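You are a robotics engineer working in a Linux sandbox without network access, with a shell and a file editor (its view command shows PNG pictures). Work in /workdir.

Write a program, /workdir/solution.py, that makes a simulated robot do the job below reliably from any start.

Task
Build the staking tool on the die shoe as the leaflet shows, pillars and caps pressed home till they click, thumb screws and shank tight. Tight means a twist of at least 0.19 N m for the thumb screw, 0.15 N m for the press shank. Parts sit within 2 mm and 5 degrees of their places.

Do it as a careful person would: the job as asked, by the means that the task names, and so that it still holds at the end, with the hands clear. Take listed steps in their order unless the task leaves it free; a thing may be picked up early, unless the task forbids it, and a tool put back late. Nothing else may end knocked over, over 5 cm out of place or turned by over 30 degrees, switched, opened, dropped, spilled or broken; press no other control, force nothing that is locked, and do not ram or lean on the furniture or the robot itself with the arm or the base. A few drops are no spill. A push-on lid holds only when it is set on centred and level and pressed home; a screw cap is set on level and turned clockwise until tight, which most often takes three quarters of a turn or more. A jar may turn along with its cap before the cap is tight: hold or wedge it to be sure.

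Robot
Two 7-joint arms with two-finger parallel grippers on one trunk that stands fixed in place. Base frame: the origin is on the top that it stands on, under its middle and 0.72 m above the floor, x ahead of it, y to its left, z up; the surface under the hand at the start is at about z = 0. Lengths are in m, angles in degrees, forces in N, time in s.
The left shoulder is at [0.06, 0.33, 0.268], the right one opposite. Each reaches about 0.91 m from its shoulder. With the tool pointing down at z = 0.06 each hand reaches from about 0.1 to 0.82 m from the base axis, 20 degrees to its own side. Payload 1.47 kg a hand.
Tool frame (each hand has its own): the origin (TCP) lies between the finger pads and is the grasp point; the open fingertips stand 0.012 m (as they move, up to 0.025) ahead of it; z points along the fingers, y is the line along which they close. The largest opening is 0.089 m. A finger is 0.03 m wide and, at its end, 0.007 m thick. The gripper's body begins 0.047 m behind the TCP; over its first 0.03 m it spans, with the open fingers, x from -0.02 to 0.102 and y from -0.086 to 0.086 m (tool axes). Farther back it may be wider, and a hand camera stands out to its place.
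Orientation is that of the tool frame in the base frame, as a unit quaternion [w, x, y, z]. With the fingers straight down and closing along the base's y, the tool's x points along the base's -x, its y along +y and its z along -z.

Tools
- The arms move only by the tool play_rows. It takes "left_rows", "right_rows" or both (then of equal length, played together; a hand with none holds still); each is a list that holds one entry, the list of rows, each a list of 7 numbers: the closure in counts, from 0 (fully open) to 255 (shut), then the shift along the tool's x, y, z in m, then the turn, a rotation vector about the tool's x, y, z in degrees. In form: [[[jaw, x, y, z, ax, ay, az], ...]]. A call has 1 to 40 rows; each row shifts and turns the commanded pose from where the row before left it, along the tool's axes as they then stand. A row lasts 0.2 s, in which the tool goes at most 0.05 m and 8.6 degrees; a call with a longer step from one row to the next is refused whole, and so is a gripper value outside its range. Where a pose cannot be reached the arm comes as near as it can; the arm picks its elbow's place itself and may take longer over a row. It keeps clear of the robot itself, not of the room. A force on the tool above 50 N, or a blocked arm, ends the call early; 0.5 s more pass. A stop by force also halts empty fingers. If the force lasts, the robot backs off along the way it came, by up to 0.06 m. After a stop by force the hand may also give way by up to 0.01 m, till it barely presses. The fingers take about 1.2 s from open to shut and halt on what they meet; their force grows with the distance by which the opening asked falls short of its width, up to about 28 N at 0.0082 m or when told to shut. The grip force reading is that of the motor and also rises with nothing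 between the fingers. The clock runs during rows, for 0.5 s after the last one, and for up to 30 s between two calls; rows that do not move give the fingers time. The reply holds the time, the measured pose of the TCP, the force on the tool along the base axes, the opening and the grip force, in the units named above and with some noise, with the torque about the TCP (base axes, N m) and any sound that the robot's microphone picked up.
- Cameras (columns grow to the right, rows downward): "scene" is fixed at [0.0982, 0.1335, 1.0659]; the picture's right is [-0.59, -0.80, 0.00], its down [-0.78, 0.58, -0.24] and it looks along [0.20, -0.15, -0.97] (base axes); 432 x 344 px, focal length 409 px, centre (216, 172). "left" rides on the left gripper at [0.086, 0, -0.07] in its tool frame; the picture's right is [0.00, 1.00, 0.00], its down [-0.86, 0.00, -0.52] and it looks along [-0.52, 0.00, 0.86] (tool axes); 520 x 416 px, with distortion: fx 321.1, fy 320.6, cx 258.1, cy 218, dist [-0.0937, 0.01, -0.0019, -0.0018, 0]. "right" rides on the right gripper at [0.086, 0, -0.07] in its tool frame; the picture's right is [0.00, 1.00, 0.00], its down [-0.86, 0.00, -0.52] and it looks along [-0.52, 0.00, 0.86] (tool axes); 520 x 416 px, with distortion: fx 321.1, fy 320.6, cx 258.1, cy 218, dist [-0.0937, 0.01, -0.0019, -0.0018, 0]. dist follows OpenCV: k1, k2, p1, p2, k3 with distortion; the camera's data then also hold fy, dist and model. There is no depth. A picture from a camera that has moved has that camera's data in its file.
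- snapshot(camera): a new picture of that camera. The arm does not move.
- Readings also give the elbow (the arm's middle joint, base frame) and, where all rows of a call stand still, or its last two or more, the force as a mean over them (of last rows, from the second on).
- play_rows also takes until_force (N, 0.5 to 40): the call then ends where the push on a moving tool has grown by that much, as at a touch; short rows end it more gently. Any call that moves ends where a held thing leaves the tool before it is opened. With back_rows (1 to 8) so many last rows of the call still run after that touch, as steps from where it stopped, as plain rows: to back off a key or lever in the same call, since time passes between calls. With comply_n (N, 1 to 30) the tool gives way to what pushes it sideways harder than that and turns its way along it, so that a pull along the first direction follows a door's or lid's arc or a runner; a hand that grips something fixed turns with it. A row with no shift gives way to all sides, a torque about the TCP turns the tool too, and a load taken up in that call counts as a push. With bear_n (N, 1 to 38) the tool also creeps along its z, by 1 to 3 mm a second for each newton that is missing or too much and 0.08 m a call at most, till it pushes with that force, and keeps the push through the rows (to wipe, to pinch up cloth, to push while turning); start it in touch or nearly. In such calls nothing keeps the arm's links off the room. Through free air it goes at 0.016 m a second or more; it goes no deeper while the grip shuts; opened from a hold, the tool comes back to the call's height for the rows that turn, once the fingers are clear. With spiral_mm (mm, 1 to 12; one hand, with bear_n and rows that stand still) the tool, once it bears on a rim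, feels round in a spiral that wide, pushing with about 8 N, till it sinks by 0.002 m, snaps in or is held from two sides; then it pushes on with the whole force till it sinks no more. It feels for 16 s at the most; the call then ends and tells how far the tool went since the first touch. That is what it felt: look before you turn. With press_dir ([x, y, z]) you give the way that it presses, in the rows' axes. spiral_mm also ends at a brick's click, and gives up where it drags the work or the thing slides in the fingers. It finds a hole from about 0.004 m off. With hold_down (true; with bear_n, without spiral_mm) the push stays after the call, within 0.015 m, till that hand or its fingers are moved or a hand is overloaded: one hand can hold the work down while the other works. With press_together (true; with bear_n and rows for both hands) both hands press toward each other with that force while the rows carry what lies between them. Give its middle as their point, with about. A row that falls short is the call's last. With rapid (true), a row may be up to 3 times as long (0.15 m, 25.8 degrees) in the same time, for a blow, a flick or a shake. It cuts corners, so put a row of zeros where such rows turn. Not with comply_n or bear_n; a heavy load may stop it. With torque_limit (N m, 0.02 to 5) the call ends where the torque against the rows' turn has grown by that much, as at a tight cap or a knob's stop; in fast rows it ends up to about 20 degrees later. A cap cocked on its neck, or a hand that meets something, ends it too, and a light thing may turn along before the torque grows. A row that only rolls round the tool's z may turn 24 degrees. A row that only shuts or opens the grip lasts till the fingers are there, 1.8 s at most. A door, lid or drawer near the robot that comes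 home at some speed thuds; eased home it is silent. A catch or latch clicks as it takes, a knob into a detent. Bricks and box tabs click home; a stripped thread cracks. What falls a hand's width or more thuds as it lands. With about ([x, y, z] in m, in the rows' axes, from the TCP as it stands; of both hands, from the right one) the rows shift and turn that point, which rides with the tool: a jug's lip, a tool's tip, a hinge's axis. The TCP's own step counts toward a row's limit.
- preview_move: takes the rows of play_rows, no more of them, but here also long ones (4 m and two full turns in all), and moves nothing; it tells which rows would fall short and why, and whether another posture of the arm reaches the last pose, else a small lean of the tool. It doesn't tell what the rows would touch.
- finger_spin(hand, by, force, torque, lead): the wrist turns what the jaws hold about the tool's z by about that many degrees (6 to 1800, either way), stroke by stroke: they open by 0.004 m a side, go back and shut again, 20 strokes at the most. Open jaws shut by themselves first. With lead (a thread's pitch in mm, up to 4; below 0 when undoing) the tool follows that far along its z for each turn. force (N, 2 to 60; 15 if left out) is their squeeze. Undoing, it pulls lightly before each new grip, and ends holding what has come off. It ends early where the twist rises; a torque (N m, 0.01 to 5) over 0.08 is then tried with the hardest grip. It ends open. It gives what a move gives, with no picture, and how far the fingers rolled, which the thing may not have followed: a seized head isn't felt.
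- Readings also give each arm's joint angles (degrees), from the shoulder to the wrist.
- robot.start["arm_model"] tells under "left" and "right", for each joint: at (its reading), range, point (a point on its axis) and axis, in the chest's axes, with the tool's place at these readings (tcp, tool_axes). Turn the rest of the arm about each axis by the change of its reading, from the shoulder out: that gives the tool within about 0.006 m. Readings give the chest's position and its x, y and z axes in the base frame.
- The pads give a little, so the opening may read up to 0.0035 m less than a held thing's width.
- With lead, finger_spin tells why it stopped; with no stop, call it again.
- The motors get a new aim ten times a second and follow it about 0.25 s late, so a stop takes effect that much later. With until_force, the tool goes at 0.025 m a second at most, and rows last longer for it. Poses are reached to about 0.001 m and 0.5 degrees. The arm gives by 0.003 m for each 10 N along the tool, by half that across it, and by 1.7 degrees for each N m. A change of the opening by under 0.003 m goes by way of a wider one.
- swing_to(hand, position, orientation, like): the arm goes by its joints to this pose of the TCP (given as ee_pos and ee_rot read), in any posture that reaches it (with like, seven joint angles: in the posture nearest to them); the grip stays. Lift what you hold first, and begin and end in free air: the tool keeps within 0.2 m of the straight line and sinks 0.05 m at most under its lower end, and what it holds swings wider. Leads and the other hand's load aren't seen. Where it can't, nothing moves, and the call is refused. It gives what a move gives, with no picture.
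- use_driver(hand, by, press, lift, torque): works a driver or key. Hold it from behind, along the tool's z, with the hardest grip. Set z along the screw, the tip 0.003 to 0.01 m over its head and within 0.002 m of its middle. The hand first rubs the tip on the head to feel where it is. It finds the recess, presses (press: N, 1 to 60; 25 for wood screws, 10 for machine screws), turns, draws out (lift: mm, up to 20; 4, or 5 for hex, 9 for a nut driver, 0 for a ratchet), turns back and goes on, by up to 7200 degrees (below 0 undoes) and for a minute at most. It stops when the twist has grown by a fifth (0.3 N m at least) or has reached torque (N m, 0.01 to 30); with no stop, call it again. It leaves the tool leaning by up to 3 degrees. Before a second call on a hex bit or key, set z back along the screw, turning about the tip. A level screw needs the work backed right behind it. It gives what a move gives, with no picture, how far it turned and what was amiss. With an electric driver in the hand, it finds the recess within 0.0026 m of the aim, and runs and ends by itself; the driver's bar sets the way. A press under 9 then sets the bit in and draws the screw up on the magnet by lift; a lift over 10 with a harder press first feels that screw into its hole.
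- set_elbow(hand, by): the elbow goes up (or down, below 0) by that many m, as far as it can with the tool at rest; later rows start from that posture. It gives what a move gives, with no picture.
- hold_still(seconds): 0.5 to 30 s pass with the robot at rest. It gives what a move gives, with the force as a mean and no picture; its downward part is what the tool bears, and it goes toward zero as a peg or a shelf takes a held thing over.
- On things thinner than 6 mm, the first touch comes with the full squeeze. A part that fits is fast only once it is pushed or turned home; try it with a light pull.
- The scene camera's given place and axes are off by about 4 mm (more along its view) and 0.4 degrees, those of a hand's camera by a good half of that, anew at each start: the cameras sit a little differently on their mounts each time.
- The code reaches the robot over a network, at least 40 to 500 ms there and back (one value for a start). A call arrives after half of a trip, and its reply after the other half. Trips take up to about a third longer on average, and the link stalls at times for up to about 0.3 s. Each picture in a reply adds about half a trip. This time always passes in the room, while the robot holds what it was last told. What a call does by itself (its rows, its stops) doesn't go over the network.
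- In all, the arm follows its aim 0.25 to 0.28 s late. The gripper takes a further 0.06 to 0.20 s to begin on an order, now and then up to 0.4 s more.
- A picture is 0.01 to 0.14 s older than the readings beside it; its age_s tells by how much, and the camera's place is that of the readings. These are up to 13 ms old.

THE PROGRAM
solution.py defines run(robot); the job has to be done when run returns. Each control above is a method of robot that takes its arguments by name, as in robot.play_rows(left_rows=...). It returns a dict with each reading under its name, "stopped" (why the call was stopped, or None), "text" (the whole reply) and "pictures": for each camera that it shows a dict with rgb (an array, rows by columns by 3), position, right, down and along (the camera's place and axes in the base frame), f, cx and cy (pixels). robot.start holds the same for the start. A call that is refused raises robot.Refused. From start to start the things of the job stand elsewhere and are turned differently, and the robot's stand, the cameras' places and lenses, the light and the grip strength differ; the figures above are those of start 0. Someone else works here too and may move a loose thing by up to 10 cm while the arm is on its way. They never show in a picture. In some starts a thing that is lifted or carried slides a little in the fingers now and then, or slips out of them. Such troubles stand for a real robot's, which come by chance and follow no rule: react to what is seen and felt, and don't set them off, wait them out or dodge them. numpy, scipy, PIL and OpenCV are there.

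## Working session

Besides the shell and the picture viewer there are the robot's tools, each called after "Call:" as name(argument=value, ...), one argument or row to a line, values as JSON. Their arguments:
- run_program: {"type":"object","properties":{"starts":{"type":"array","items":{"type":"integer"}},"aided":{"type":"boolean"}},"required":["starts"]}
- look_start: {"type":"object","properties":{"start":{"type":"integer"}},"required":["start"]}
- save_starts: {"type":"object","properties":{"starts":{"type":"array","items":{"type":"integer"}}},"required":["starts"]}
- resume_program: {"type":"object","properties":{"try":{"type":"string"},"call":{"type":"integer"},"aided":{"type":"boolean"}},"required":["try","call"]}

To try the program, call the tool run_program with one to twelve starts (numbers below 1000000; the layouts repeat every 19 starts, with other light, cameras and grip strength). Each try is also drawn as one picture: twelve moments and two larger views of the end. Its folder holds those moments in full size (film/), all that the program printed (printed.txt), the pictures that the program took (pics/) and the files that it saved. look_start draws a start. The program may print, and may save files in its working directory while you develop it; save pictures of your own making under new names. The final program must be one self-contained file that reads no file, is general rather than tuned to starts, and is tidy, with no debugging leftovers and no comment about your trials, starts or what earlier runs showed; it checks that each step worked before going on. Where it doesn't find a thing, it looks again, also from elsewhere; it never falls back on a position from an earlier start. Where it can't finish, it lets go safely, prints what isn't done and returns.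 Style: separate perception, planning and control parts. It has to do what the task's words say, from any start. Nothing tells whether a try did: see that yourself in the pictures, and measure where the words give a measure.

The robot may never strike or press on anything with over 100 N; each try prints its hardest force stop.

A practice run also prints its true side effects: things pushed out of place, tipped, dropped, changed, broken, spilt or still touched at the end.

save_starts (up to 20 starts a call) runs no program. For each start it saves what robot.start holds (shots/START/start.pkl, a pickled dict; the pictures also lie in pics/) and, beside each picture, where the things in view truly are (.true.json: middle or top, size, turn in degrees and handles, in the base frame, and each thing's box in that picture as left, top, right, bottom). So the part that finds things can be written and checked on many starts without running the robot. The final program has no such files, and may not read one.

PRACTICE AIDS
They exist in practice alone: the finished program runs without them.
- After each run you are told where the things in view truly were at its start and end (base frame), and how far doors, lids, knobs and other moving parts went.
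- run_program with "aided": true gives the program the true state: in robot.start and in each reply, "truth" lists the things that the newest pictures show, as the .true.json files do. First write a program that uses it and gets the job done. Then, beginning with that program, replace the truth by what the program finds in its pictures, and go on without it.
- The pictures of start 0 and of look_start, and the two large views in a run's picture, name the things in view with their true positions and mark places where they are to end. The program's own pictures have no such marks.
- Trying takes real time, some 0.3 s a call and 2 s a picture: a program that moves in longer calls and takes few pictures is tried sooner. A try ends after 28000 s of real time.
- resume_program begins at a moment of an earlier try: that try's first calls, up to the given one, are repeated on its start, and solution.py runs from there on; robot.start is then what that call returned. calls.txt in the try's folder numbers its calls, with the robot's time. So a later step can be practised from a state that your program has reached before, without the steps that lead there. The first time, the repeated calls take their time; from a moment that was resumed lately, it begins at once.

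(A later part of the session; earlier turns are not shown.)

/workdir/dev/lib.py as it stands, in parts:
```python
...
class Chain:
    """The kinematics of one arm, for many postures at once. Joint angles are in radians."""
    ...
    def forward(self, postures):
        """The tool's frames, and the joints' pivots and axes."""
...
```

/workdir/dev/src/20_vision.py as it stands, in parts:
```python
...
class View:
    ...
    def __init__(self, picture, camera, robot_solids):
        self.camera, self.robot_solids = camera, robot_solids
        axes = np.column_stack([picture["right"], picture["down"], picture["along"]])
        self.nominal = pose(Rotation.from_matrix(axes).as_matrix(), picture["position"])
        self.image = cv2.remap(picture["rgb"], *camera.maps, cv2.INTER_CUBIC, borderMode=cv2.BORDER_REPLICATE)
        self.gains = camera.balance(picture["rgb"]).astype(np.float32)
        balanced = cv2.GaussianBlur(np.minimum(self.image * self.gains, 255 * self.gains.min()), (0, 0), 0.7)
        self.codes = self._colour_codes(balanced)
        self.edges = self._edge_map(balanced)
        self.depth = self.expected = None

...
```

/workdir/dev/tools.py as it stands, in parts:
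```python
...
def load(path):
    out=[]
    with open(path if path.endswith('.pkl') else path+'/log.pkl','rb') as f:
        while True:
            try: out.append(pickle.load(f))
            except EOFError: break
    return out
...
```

View /workdir/tmp/m5.png

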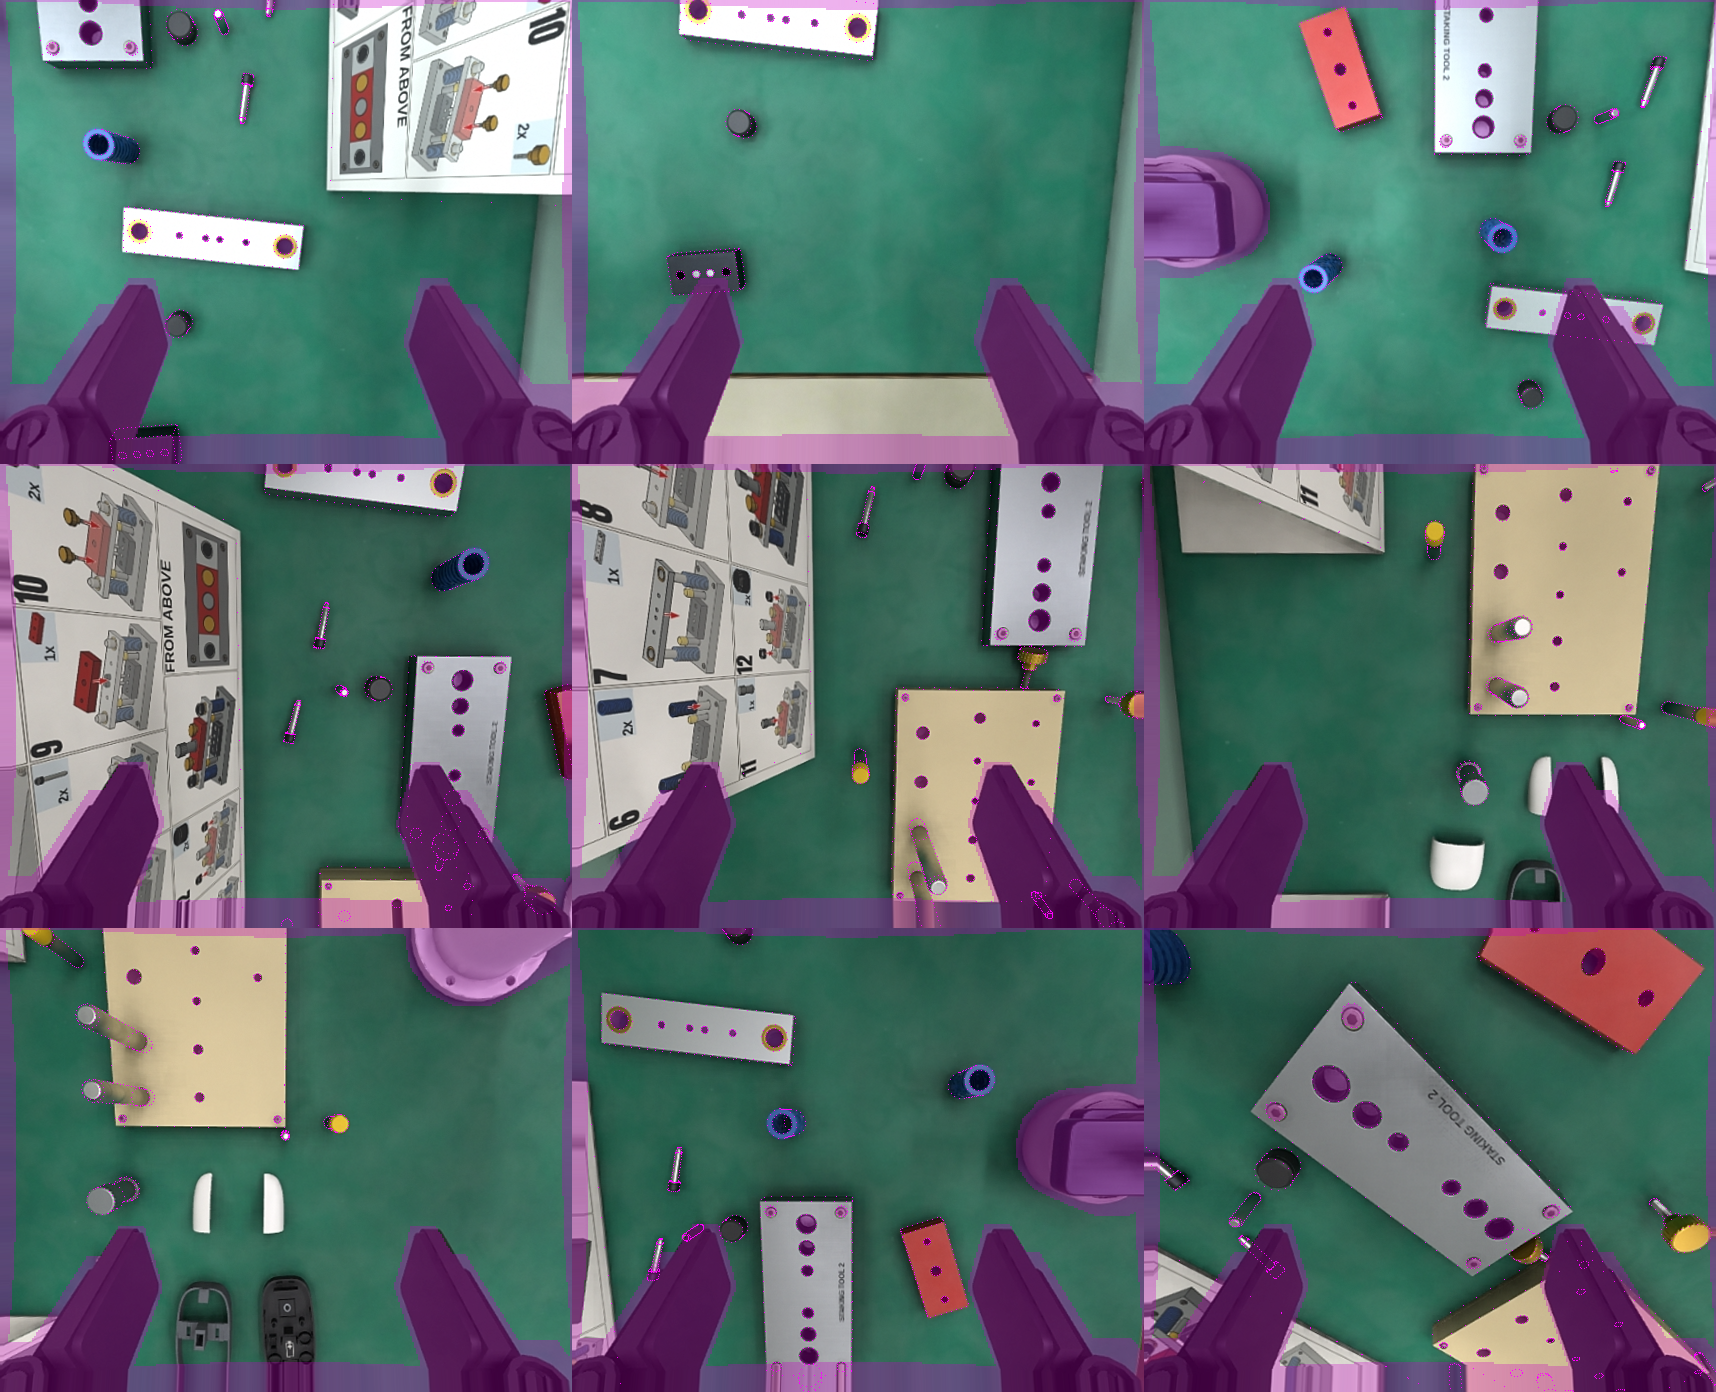

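```bash
cd /workdir; python - <<'E'
import json,glob,collections
for s in range(19):
    seen={}
    for f in glob.glob(f'/workdir/shots/{s}/pics/*.true.json'):
        for t in json.load(open(f))['things']: seen[(t['name'],tuple(t['centre']))]=t
    out=[]
    for (n,c),t in sorted(seen.items()):
        nm={'anvil block':'an','punch plate':'PL','backing plate':'bk','dowel pin':'dw','die spring':'sp','staking punch':'pu','stop post':'po','guide pillar':'pi','pillar cap':'cap','thumb screw':'sc','press shank':'sh','leaflet':'LF'}.get(n,n[:9])
        out.append('%s(%d,%d%s)'%(nm,c[0]*1000,c[1]*1000,(' t%d'%t['tilt'] if t['tilt']>5 else '')+(' y%d'%t['yaw'] if nm=='LF' else '')))
    print(s,' '.join(out))
E
```

```text
0 an(424,-9) bk(280,-350) sp(192,-14) sp(299,-457) dw(295,333) dw(569,206) pi(423,235) pi(423,285) cap(69,-194) PL(429,-344) pu(209,367 t86) pu(459,54 t86) po(416,-142) po(490,263) sc(253,117) sc(460,127)
1 an(406,-64) bk(379,35) sp(304,34) dw(240,376) dw(593,366) pi(423,485) pi(423,535) cap(214,71) sh(490,397 t90) PL(505,-200) pu(201,208 t86) pu(452,149 t86) po(205,448) po(557,560) sc(377,253) sc(430,234)
2 an(219,-8) bk(353,-177) sp(251,-336) sp(396,-406) dw(127,149) dw(450,159) pi(423,335) pi(423,385) cap(204,-77) PL(545,-240) pu(129,251 t86) pu(376,82 t86) po(429,66) po(478,-35) sc(207,135) sc(478,100)
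3 an(346,173) bk(96,83) sp(259,-219) sp(369,-16) dw(381,451) pi(323,435) pi(323,485) cap(307,-31) cap(360,-306) PL(409,-177) pu(396,479 t86) pu(471,519 t86) po(143,164) po(391,385) sc(65,166) sc(387,344)
4 an(121,77) bk(197,-308) sp(232,-64) sp(430,111) pi(373,385) pi(373,435) cap(246,-162) cap(288,-314) sh(352,151 t90) PL(365,-86) pu(358,190 t86) pu(442,294 t86) po(405,275) po(419,187) sc(136,191) sc(208,308)
5 an(285,-343) bk(137,129) sp(115,-58) sp(283,-21) dw(383,89) pi(373,435) pi(373,485) LF(577,150 y-90) cap(328,-198) cap(345,87) sh(397,576) PL(367,-108) pu(401,26 t86) pu(428,122 t86) po(434,359) sc(268,268 t73)
6 an(348,-227) bk(136,-187) sp(423,-265) sp(505,-261) dw(452,300) dw(455,162) pi(423,235) pi(423,285) cap(144,-74) PL(400,-365) pu(372,-77 t86) pu(412,335 t86) po(169,178) po(469,-137) sc(234,83) sc(310,-154)
7 bk(387,-158) sp(296,-151) sp(474,-150) dw(461,441) dw(501,86) pi(423,335) pi(423,385) cap(116,-189) cap(581,-199) PL(339,-354) pu(507,299 t86) pu(552,358 t86) po(237,108) po(460,49) sc(243,280) sc(508,439)
8 an(172,-264) sp(274,-386) sp(370,-461) dw(433,149) dw(523,133) pi(373,185) pi(373,235) LF(580,-125 y-89) left clic(323,339 t12) cap(183,-189) sh(438,-207) PL(382,-219) pu(346,-78 t86) pu(426,-75 t86) sc(156,-27) sc(333,271)
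9 an(188,-113) bk(242,-486) sp(173,-315) sp(317,-394) dw(455,229) pi(423,235) pi(423,285) cap(358,-456) cap(530,-291) PL(442,-339) pu(401,63 t86) pu(468,13 t86) po(189,-40) po(195,207) sc(237,49) sc(406,-107)
10 an(536,-293) bk(281,-377) sp(83,-223) sp(380,-47) dw(407,-9) pi(373,285) pi(373,335) cap(291,-200) cap(351,104) PL(416,-200) pu(385,458 t86) pu(460,298 t86) po(85,205) po(566,333) sc(118,4) sc(211,102)
11 an(480,-222) bk(164,-72) sp(232,-238) sp(302,-350) dw(344,186) dw(467,348) pi(373,385) pi(373,435) cap(429,52) PL(391,-88) pu(187,532 t86) pu(543,288 t86) po(340,140) po(355,41) sc(165,31) sc(173,182)
12 an(98,85) bk(286,-310) sp(306,-97) sp(395,-157) dw(402,150) dw(409,302) pi(373,385) pi(373,435) cap(387,-75) PL(429,-302) pu(152,182 t86) pu(153,324 t86) po(363,138) po(393,90) sc(205,47) sc(215,181)
13 an(214,-190) bk(445,-3) sp(379,-362) sp(400,-152) pi(423,335) pi(423,385) cap(276,-186) cap(553,-244) sh(456,-53) PL(467,-214) pu(445,142 t86) pu(516,328 t86) po(258,194) po(497,75) sc(243,16) sc(354,418)
14 an(452,125) bk(453,16) sp(355,43) dw(255,478) dw(497,214) pi(423,485) pi(423,535) cap(140,15) cap(209,-100) PL(472,-137) pu(240,286 t86) pu(513,473 t86) po(376,213) po(377,274) sc(200,284) sc(462,529)
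15 an(296,-126) bk(441,43) sp(352,-230) sp(384,-87) dw(247,229) dw(265,158) pi(423,335) pi(423,385) cap(305,-194) PL(465,-209) pu(536,290 t86) pu(549,399 t86) po(179,272) po(479,169) sc(418,154) sc(475,208)
16 an(195,-276) bk(143,-522) sp(224,-108) sp(446,-503) dw(203,-10) dw(477,50) pi(423,135) pi(423,185) cap(229,-516) PL(394,-309) pu(401,-142 t86) pu(457,113 t86) po(240,255) po(505,256) sc(254,-235) sc(564,133)
17 an(273,-113) bk(218,-269) sp(131,-187) sp(391,164) dw(444,284) pi(373,435) pi(373,485) cap(82,7) cap(437,-179) PL(416,38) pu(184,284 t86) pu(362,214 t86) po(318,442) po(327,102) sc(158,72) sc(501,461)
18 an(136,-144) bk(314,36) sp(300,-329) sp(466,-262) dw(354,445) dw(416,468) pi(323,385) pi(323,435) cap(118,102) PL(242,-142) pu(223,223 t86) pu(333,531 t86) po(385,196) po(395,73) sc(306,223) sc(341,160)
```

View /workdir/runs/008_start2/film.png

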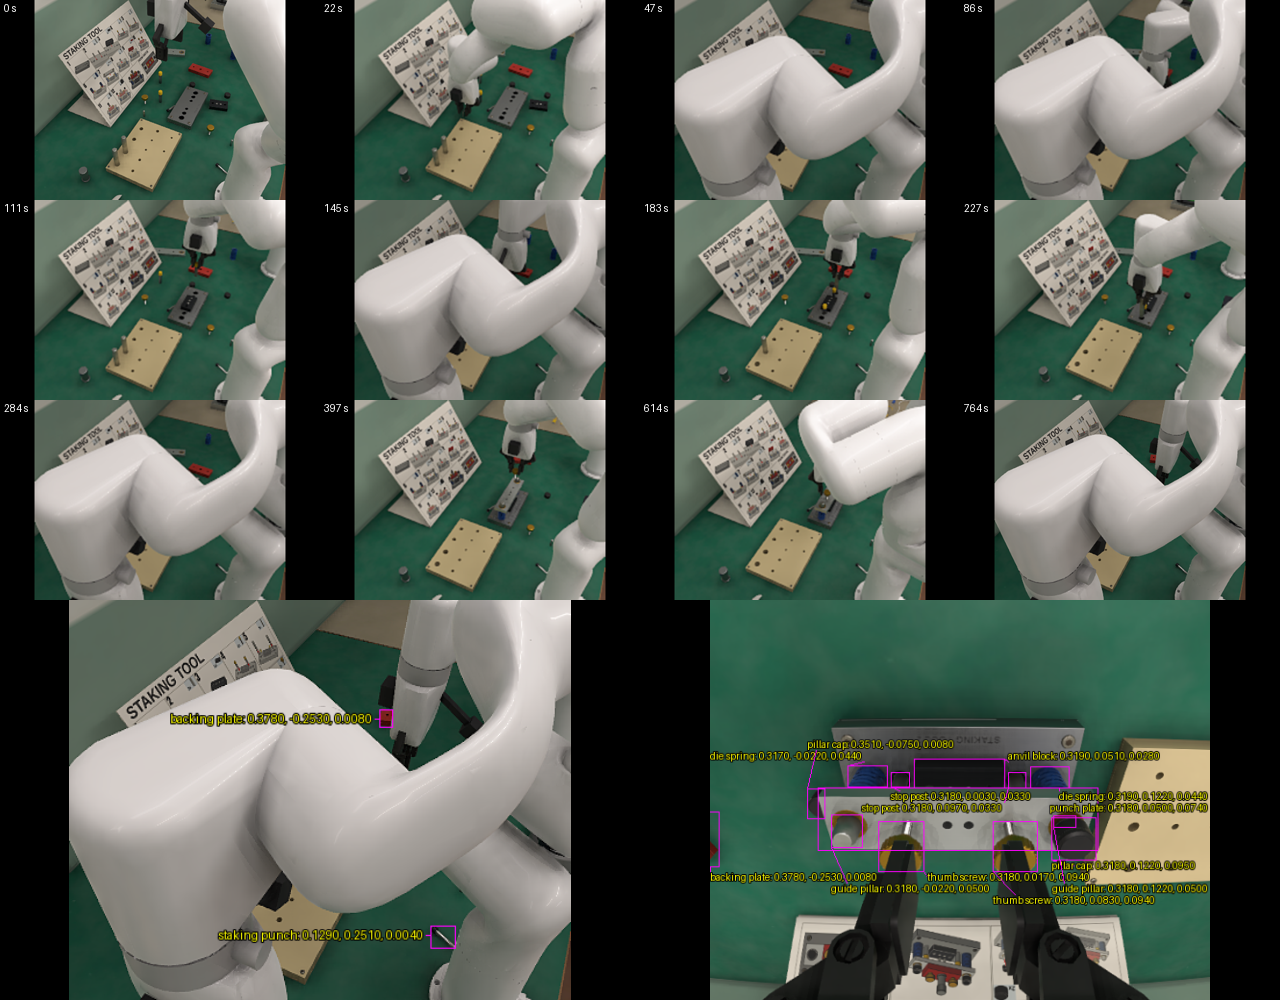

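```bash
cd /workdir; for s in 0 2 5 6 16; do echo "## $s"; grep -E "^=====|^in hand|LOST" runs/008_start$s/out.txt | sed 's/array//g; s/expected/exp/' | awk '/^=====/{n=$2" "$3" "$4; next}{print n": "$0}' | cut -c1-150; done
```

```text
## 0
dowel pin 0: in hand (([ 0.4, -0. , 30.5]), 1, 123.0) exp [ 0.7 -0.9 30.6]
dowel pin 1: in hand (([-0.7,  0.1, 31.3]), 1, -110.0) exp [-0.6  0.1 31. ]
anvil block 0: in hand (([-1. ,  0.3, 20.3]), 0, 90.0) exp [-1.3143  0.0517 20.5   ]
stop post 0: in hand (([-0.1, -0.6, 42.3]), 1, -15.0) exp [ 0.  -1.  40.3]
stop post 1: in hand (([ 0. ,  0.4, 39.1]), 0, 170.0) exp [ 0.   0.  39.4]
guide pillar 0: in hand (([-0.2, -0.2, 51.1]), 0, -90.0) exp [ 0.5 -0.5 51.2]
guide pillar 1: in hand (([-0.3, -0.6, 50.5]), 1, -90.0) exp [-0.4 -1.1 50.6]
die spring 0: in hand (([-1. , -0.5, 32.4]), 0, -108.0) exp [-0.8 -0.3 32.4]
die spring 1: in hand (([ 0.2,  0. , 33.1]), 0, -134.0) exp [ 0.2 -0.6 33. ]
punch plate 0: in hand (([ 0.7,  0.5, 20.4]), 0, -90.0) exp [ 0.6913  0.4496 20.1   ]
backing plate 0: in hand (([-0.5,  0.3, 20.6]), 0, 90.0) exp [ 0.1888 -0.2331 20.1   ]
thumb screw 0: in hand (([ 0.4, -0.2, 36.2]), 0, 23.0) exp [ 0.5 -0.3 36.2]
thumb screw 1: in hand (([ 0.8,  0.6, 36.9]), 1, 132.0) exp [ 0.8  0.2 36.2]
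press shank 0: in hand (([-0.4, -0. , 39.4]), 1, 32.0) exp [-0.3 -0.2 38.6]
## 2
dowel pin 0: in hand (([-1.2, -0.2, 30.2]), 1, 139.0) exp [-0.8 -0.4 30.7]
anvil block 0: in hand (([-0.1,  0.4, 21.1]), 0, -90.0) exp [-0.0518  0.1932 21.2   ]
stop post 0: in hand (([-1. ,  0.1, 39.8]), 1, 157.0) exp [-0.2  0.2 39.6]
stop post 1: in hand (([ 0.2, -0.2, 39.5]), 0, 113.0) exp [-0.1 -0.1 39.4]
guide pillar 0: in hand (([-0.1, -0.1, 51.1]), 0, -89.0) exp [ 0.3 -0.  51.2]
guide pillar 1: in hand (([-0.3,  0.4, 50.8]), 1, -90.0) exp [ 0.1  0.5 50.9]
die spring 0: in hand (([ 0.3, -0.1, 33.6]), 0, 142.0) exp [ 0.   0.1 33.4]
die spring 1: in hand (([-0.3,  0.4, 32.8]), 0, -103.0) exp [-0.   0.3 33.1]
punch plate 0: in hand (([-0.3,  0.2, 21.3]), 1, 90.0) exp [-0.5053 -0.0682 21.3   ]
thumb screw 0: in hand (([-0.1,  0. , 35.7]), 0, 150.0) exp [ 0.2 -0.6 35.4]
thumb screw 1: in hand (([-0.3, -0.1, 36.5]), 1, -112.0) exp [ 0.1 -0.  35.9]
pillar cap 0: in hand (([-0.3,  0.2, 22.7]), 2, -101.0) exp [-0.2 -0.  21.9]
pillar cap 1: in hand (([ 0.6, -0.2, 22.5]), 0, -99.0) exp [ 0.3 -0.1 22.8]
## 5
dowel pin 0: in hand (([-0.9,  0.5, 30.4]), 0, 99.0) exp [-0.5 -0.4 30.3]
dowel pin 1: in hand (([-1. ,  0.2, 30.7]), 1, -29.0) exp [-0.4  0.  30.8]
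anvil block 0: in hand (([-1.2, -0.2, 23.6]), 0, -90.0) exp [-0.9487 -0.7681 21.5   ]
stop post 0: in hand (([-0.1,  0.5, 39.9]), 1, -117.0) exp [-0.7  0.7 40.3]
stop post 1: in hand (([ 0.9,  0.4, 40.3]), 1, -7.0) exp [ 0.9 -0.1 39.8]
guide pillar 0: in hand (([ 1.4, -0.3, 51.5]), 1, -90.0) exp [ 0.8 -0.3 51.3]
guide pillar 1: in hand (([-0.8,  0.4, 52.5]), 0, -86.0) exp [-0.5  0.6 51.6]
die spring 0: in hand (([-0.5, -0.6, 32.2]), 0, 126.0) exp [-0.4  0.6 32.3]
die spring 1: in hand (([-0.9, -0.3, 33. ]), 1, 9.0) exp [-0.9 -0.4 32.9]
punch plate 0: in hand (([ 0.3, -0.1, 21.8]), 0, 90.0) exp [-0.2198 -0.178  21.5   ]
press shank 0: LOST           t=393.1 p=[354.9 444.6 190.8] F=[0.9, 0.4, 0.4] T=[-0.02, 0.0, -0.03] w=0.0 g=20.6 {'stopped': 'stopped in row 7 (left h
pillar cap 0: in hand (([-0.6,  0.5, 23.7]), 0, 66.0) exp [-0.3 -0.  23. ]
## 6
dowel pin 0: in hand (([ 0.7, -0.4, 30.8]), 0, 128.0) exp [ 0.5  0.3 30.5]
anvil block 0: in hand (([ 1.5,  0. , 20.2]), 0, 90.0) exp [ 0.3698 -0.7767 20.8   ]
stop post 0: in hand (([ 0.1, -0.4, 40.7]), 0, 158.0) exp [-0.3 -0.1 40.4]
guide pillar 0: in hand (([-1.4, -0.5, 51.3]), 4, -98.0) exp [-0.8  0.3 51.3]
guide pillar 1: in hand (([-1.2, -0.4, 50.8]), 0, -90.0) exp [-1.5  0.4 50.7]
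die spring 0: in hand (([-0. ,  0.2, 32.9]), 0, 19.0) exp [-0.1  0.2 33.1]
die spring 1: in hand (([ 0.6,  0.7, 32.5]), 0, -34.0) exp [ 0.1  0.1 32.5]
punch plate 0: in hand (([-0. ,  0.2, 21. ]), 1, -90.0) exp [-0.3249  0.1563 20.7   ]
thumb screw 0: in hand (([ 0.3, -0.7, 36.3]), 1, -122.0) exp [-0.  -0.6 35.9]
press shank 0: in hand (([ 0.3,  0.8, 39.4]), 1, 165.0) exp [ 0.3  0.4 38.5]
pillar cap 0: in hand (([ 0.3,  0.5, 23.5]), 1, 165.0) exp [ 0.4  0.9 23.2]
pillar cap 1: in hand (([ 0.3,  0. , 22.7]), 1, -11.0) exp [-0.1 -0.1 22.6]
## 16
dowel pin 0: in hand (([-1.1, -0.5, 30.7]), 1, 44.0) exp [-0.3 -0.4 30.5]
dowel pin 1: in hand (([ 0.1,  0.2, 30.1]), 1, 34.0) exp [ 0.  -0.9 30.4]
stop post 0: in hand (([-0.1, -0.3, 40.1]), 1, 49.0) exp [-0.1  0.3 40.2]
guide pillar 0: in hand (([ 0.8, -0. , 51.4]), 0, -90.0) exp [-0.1  0.7 51.3]
guide pillar 1: in hand (([ 1.3, -0.4, 51. ]), 0, -90.0) exp [ 1.   0.2 50.7]
die spring 0: in hand (([-0.7, -0.1, 32. ]), 0, 80.0) exp [ 0.2 -0.3 32. ]
die spring 1: in hand (([ 0.4, -0.2, 32.6]), 1, -108.0) exp [-0.2  0.4 32.5]
punch plate 0: in hand (([-0.1, -0.3, 19.6]), 1, 90.0) exp [-0.1805  0.2396 19.5   ]
thumb screw 0: in hand (([-0.7, -0.2, 37.2]), 1, -144.0) exp [-0.7 -0.1 36.7]
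thumb screw 1: in hand (([ 0.2, -0.1, 35.4]), 1, 62.0) exp [ 0.1 -0.3 34.5]
press shank 0: in hand (([-0.1,  0.2, 39.2]), 1, 117.0) exp [-0.1 -0.1 38.7]
pillar cap 0: in hand (([ 0.6, -0.1, 23.3]), 1, -173.0) exp [-0.1 -0.8 23. ]
pillar cap 1: in hand (([ 0.3,  0. , 23.1]), 1, -116.0) exp [-0.2 -0.5 23. ]
```

```bash
cd /workdir; df -h . | tail -1; free -m | head -2; export OMP_NUM_THREADS=1 OPENBLAS_NUM_THREADS=1; python - <<'E'
import sys; sys.path.insert(0,'dev')
from off import *
log=load('runs/008_start0')
last=dict(log[0][2]); n=0
print([k for k in log[0][2]])
for name,k,r in log[1:]:
    if name=='swing_to' and n<14:
        s=k['hand']; n+=1
        dq=np.array(r[s+'_joint angles'])-last[s+'_joint angles']
        print(s,'dt %.1f'%(r['time_s']-last['time_s']),'d %.2f'%np.linalg.norm(np.array(r[s+'_ee_pos'])-last[s+'_ee_pos']),'dq',np.abs(dq).max().round(),'q',r[s+'_joint angles'],'like' in k)
    if name=='play_rows' and n==3: print('   rows',len(list(k.values())[0][0]),'dt %.1f'%(r['time_s']-last['time_s']),r.get('left_joint angles') if 'left_rows' in k else r.get('right_joint angles'))
    if 'time_s' in r: last.update(r)
for nm in ('play_rows','swing_to','snapshot','finger_spin'):
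    name,k,r=[x for x in log if x[0]==nm][3]; print(nm,{a:b for a,b in k.items() if 'rows' not in a},list(r), list(r.get('pictures',{})))
ch=Chain(log[0][2],'left'); T,p,a=ch.forward(np.array([0,0,0,2,0,1.2,0.])); print(T*1,p*1000,a, np.degrees(ch.limits))
E
```

```text
/dev/vda        252G  2.1G   80G   3% /
               total        used        free      shared  buff/cache   available
Mem:            3987         208        3883          13          39        3778
['stopped', 'text', 'time_s', 'left_ee_pos', 'left_ee_rot', 'left_force', 'left_torque', 'left_opening', 'left_finger_force', 'left_joint angles', 'left_elbow', 'right_ee_pos', 'right_ee_rot', 'right_force', 'right_torque', 'right_opening', 'right_finger_force', 'right_joint angles', 'right_elbow', 'chest position', 'chest axes', 'truth', 'pictures', 'arm_model']
left dt 3.3 d 0.49 dq 115.0 q [-53.3, -25.6, -2.9, 126.3, -1.1, 79.5, -145.6] True
right dt 3.6 d 0.45 dq 132.0 q [-53.1, -26.0, -3.1, 126.7, -1.2, 79.2, -145.8] True
left dt 2.3 d 0.54 dq 70.0 q [12.5, 11.6, 1.5, 107.3, -0.4, 61.1, -75.9] True
   rows 4 dt 1.7 [12.2, 20.8, 1.8, 114.6, -0.8, 44.5, -75.4]
   rows 1 dt 0.9 [11.9, 20.7, 1.8, 115.1, -0.8, 44.2, -75.8]
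   rows 1 dt 0.9 [11.9, 20.8, 1.9, 115.1, -0.9, 44.1, -76.2]
   rows 1 dt 0.8 [12.1, 20.9, 1.7, 114.5, -1.1, 44.9, -75.5]
   rows 1 dt 0.9 [12.0, 20.8, 1.8, 114.8, -0.8, 44.3, -75.7]
   rows 5 dt 2.3 [11.7, 25.0, 1.8, 116.4, -1.2, 38.6, -75.6]
   rows 1 dt 0.8 [11.9, 25.4, 2.0, 115.6, -1.3, 38.9, -75.7]
   rows 1 dt 0.9 [11.8, 25.1, 1.9, 116.2, -1.2, 38.7, -75.4]
   rows 1 dt 1.5 [11.8, 25.1, 1.9, 116.2, -1.2, 38.6, -75.5]
   rows 7 dt 2.2 [11.0, 13.7, 2.7, 109.6, -1.0, 56.9, -75.8]
   rows 16 dt 3.9 [34.8, 5.4, 23.3, 120.8, -2.6, 54.0, -30.4]
   rows 7 dt 2.1 [36.1, 16.4, 21.6, 126.1, -9.5, 38.7, -25.6]
   rows 1 dt 0.9 [36.1, 16.2, 21.6, 125.7, -9.6, 40.0, -25.6]
   rows 1 dt 0.8 [35.9, 15.9, 21.8, 126.2, -9.2, 39.1, -25.9]
   rows 1 dt 0.9 [35.8, 15.7, 21.8, 126.5, -9.1, 39.0, -26.1]
   rows 1 dt 0.9 [35.7, 16.0, 21.9, 126.0, -8.9, 39.7, -26.3]
   rows 8 dt 2.6 [39.0, 19.2, 18.4, 126.0, -10.5, 36.5, -25.0]
   rows 6 dt 1.9 [39.1, 19.3, 18.4, 125.9, -10.5, 36.6, -25.0]
   rows 1 dt 1.7 [39.0, 19.3, 18.4, 125.9, -10.5, 36.5, -25.0]
   rows 4 dt 1.5 [37.4, 13.0, 20.3, 125.3, -6.6, 42.3, -27.9]
   rows 3 dt 1.2 [36.2, 3.3, 21.8, 117.9, -1.8, 58.9, -31.3]
   rows 1 dt 1.3 [36.2, 3.6, 21.8, 117.5, -1.8, 59.2, -31.3]
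left dt 2.3 d 0.41 dq 58.0 q [0.6, -49.4, -1.4, 160.7, -1.0, 68.7, -89.7] True
left dt 3.5 d 0.67 dq 108.0 q [-53.4, -26.0, -2.7, 126.7, -1.2, 79.1, -145.5] True
right dt 2.9 d 0.65 dq 92.0 q [38.6, 4.5, 3.0, 116.4, -0.6, 59.1, -127.0] True
right dt 1.5 d 0.14 dq 17.0 q [30.2, -10.8, -2.4, 133.2, -0.4, 57.8, -62.0] True
right dt 3.2 d 0.54 dq 94.0 q [-53.5, -26.0, -2.6, 126.7, -1.3, 79.1, -145.5] True
left dt 2.2 d 0.45 dq 65.0 q [8.6, -4.6, 0.5, 126.9, -0.3, 57.8, -80.7] True
left dt 1.8 d 0.31 dq 42.0 q [8.9, -18.4, -2.1, 140.4, -0.4, 57.9, -83.0] True
left dt 2.2 d 0.37 dq 51.0 q [14.5, -16.3, 0.1, 138.5, 0.1, 57.8, -75.5] True
left dt 4.0 d 0.61 dq 101.0 q [-53.1, -25.9, -2.7, 126.7, -1.5, 79.1, -145.3] True
right dt 3.4 d 0.62 dq 122.0 q [65.6, -22.9, 1.7, 144.2, 0.7, 58.9, -23.2] True
right dt 2.5 d 0.33 dq 78.0 q [-26.1, -39.9, -1.9, 155.8, -1.3, 64.1, -117.2] True
play_rows {} ['stopped', 'text', 'time_s', 'left_ee_pos', 'left_ee_rot', 'left_force', 'left_torque', 'left_opening', 'left_finger_force', 'left_joint angles', 'left_elbow', 'right_ee_pos', 'right_ee_rot', 'right_force', 'right_torque', 'right_opening', 'right_finger_force', 'right_joint angles', 'right_elbow', "left joints allow a turn about the tool's z of", 'chest position', 'chest axes', 'truth', 'pictures'] []
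swing_to {'hand': 'left', 'position': [0.295, 0.333, 0.2], 'orientation': [0.0, -0.7071067811865475, 0.7071067811865477, 0.0], 'like': [-0.6988417585554384, -49.346542956566836, -0.0025228134054747263, 160.63645392116524, -0.0030745696583990025, 68.71560549191521, -90.70665479459997]} ['stopped', 'text', 'time_s', 'left_ee_pos', 'left_ee_rot', 'left_force', 'left_torque', 'left_opening', 'left_finger_force', 'left_joint angles', 'left_elbow', 'right_ee_pos', 'right_ee_rot', 'right_force', 'right_torque', 'right_opening', 'right_finger_force', 'right_joint angles', 'right_elbow', 'chest position', 'chest axes', 'truth', 'pictures'] []
snapshot {'camera': 'left'} ['stopped', 'text', 'taken', 'truth', 'pictures'] ['left']
finger_spin {'hand': 'left', 'by': 1800, 'force': 25, 'torque': 0.3, 'lead': 1.0} ['stopped', 'text', 'time_s', 'left_ee_pos', 'left_ee_rot', 'left_force', 'left_mean force', 'left_torque', 'left_opening', 'left_finger_force', 'left_joint angles', 'left_elbow', 'right_ee_pos', 'right_ee_rot', 'right_force', 'right_mean force', 'right_torque', 'right_opening', 'right_finger_force', 'right_joint angles', 'right_elbow', 'chest position', 'chest axes', 'fingers rolled', 'strokes', 'truth', 'pictures'] []
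[[ 1.    0.   -0.06  0.52]
 [ 0.   -1.   -0.    0.33]
 [-0.06 -0.   -1.    0.24]
 [ 0.    0.    0.    1.  ]] [[ 59.9  330.1  268.2 ]
 [ 59.9  330.1  268.2 ]
 [ 59.94 330.05 561.2 ]
 [112.45 330.09 561.28]
 [456.17 330.19 489.16]
 [456.17 330.19 489.16]
 [526.32 330.14 387.9 ]] [[ 0.    0.   -1.  ]
 [-0.    1.    0.  ]
 [-0.   -0.   -1.  ]
 [-0.    1.    0.  ]
 [-0.91 -0.    0.42]
 [-0.    1.    0.  ]
 [ 0.06  0.    1.  ]] [[-175.  175.]
 [-116.  118.]
 [-175.  175.]
 [  -3.  181.]
 [-175.  175.]
 [ -95.  178.]
 [-175.  175.]]
```

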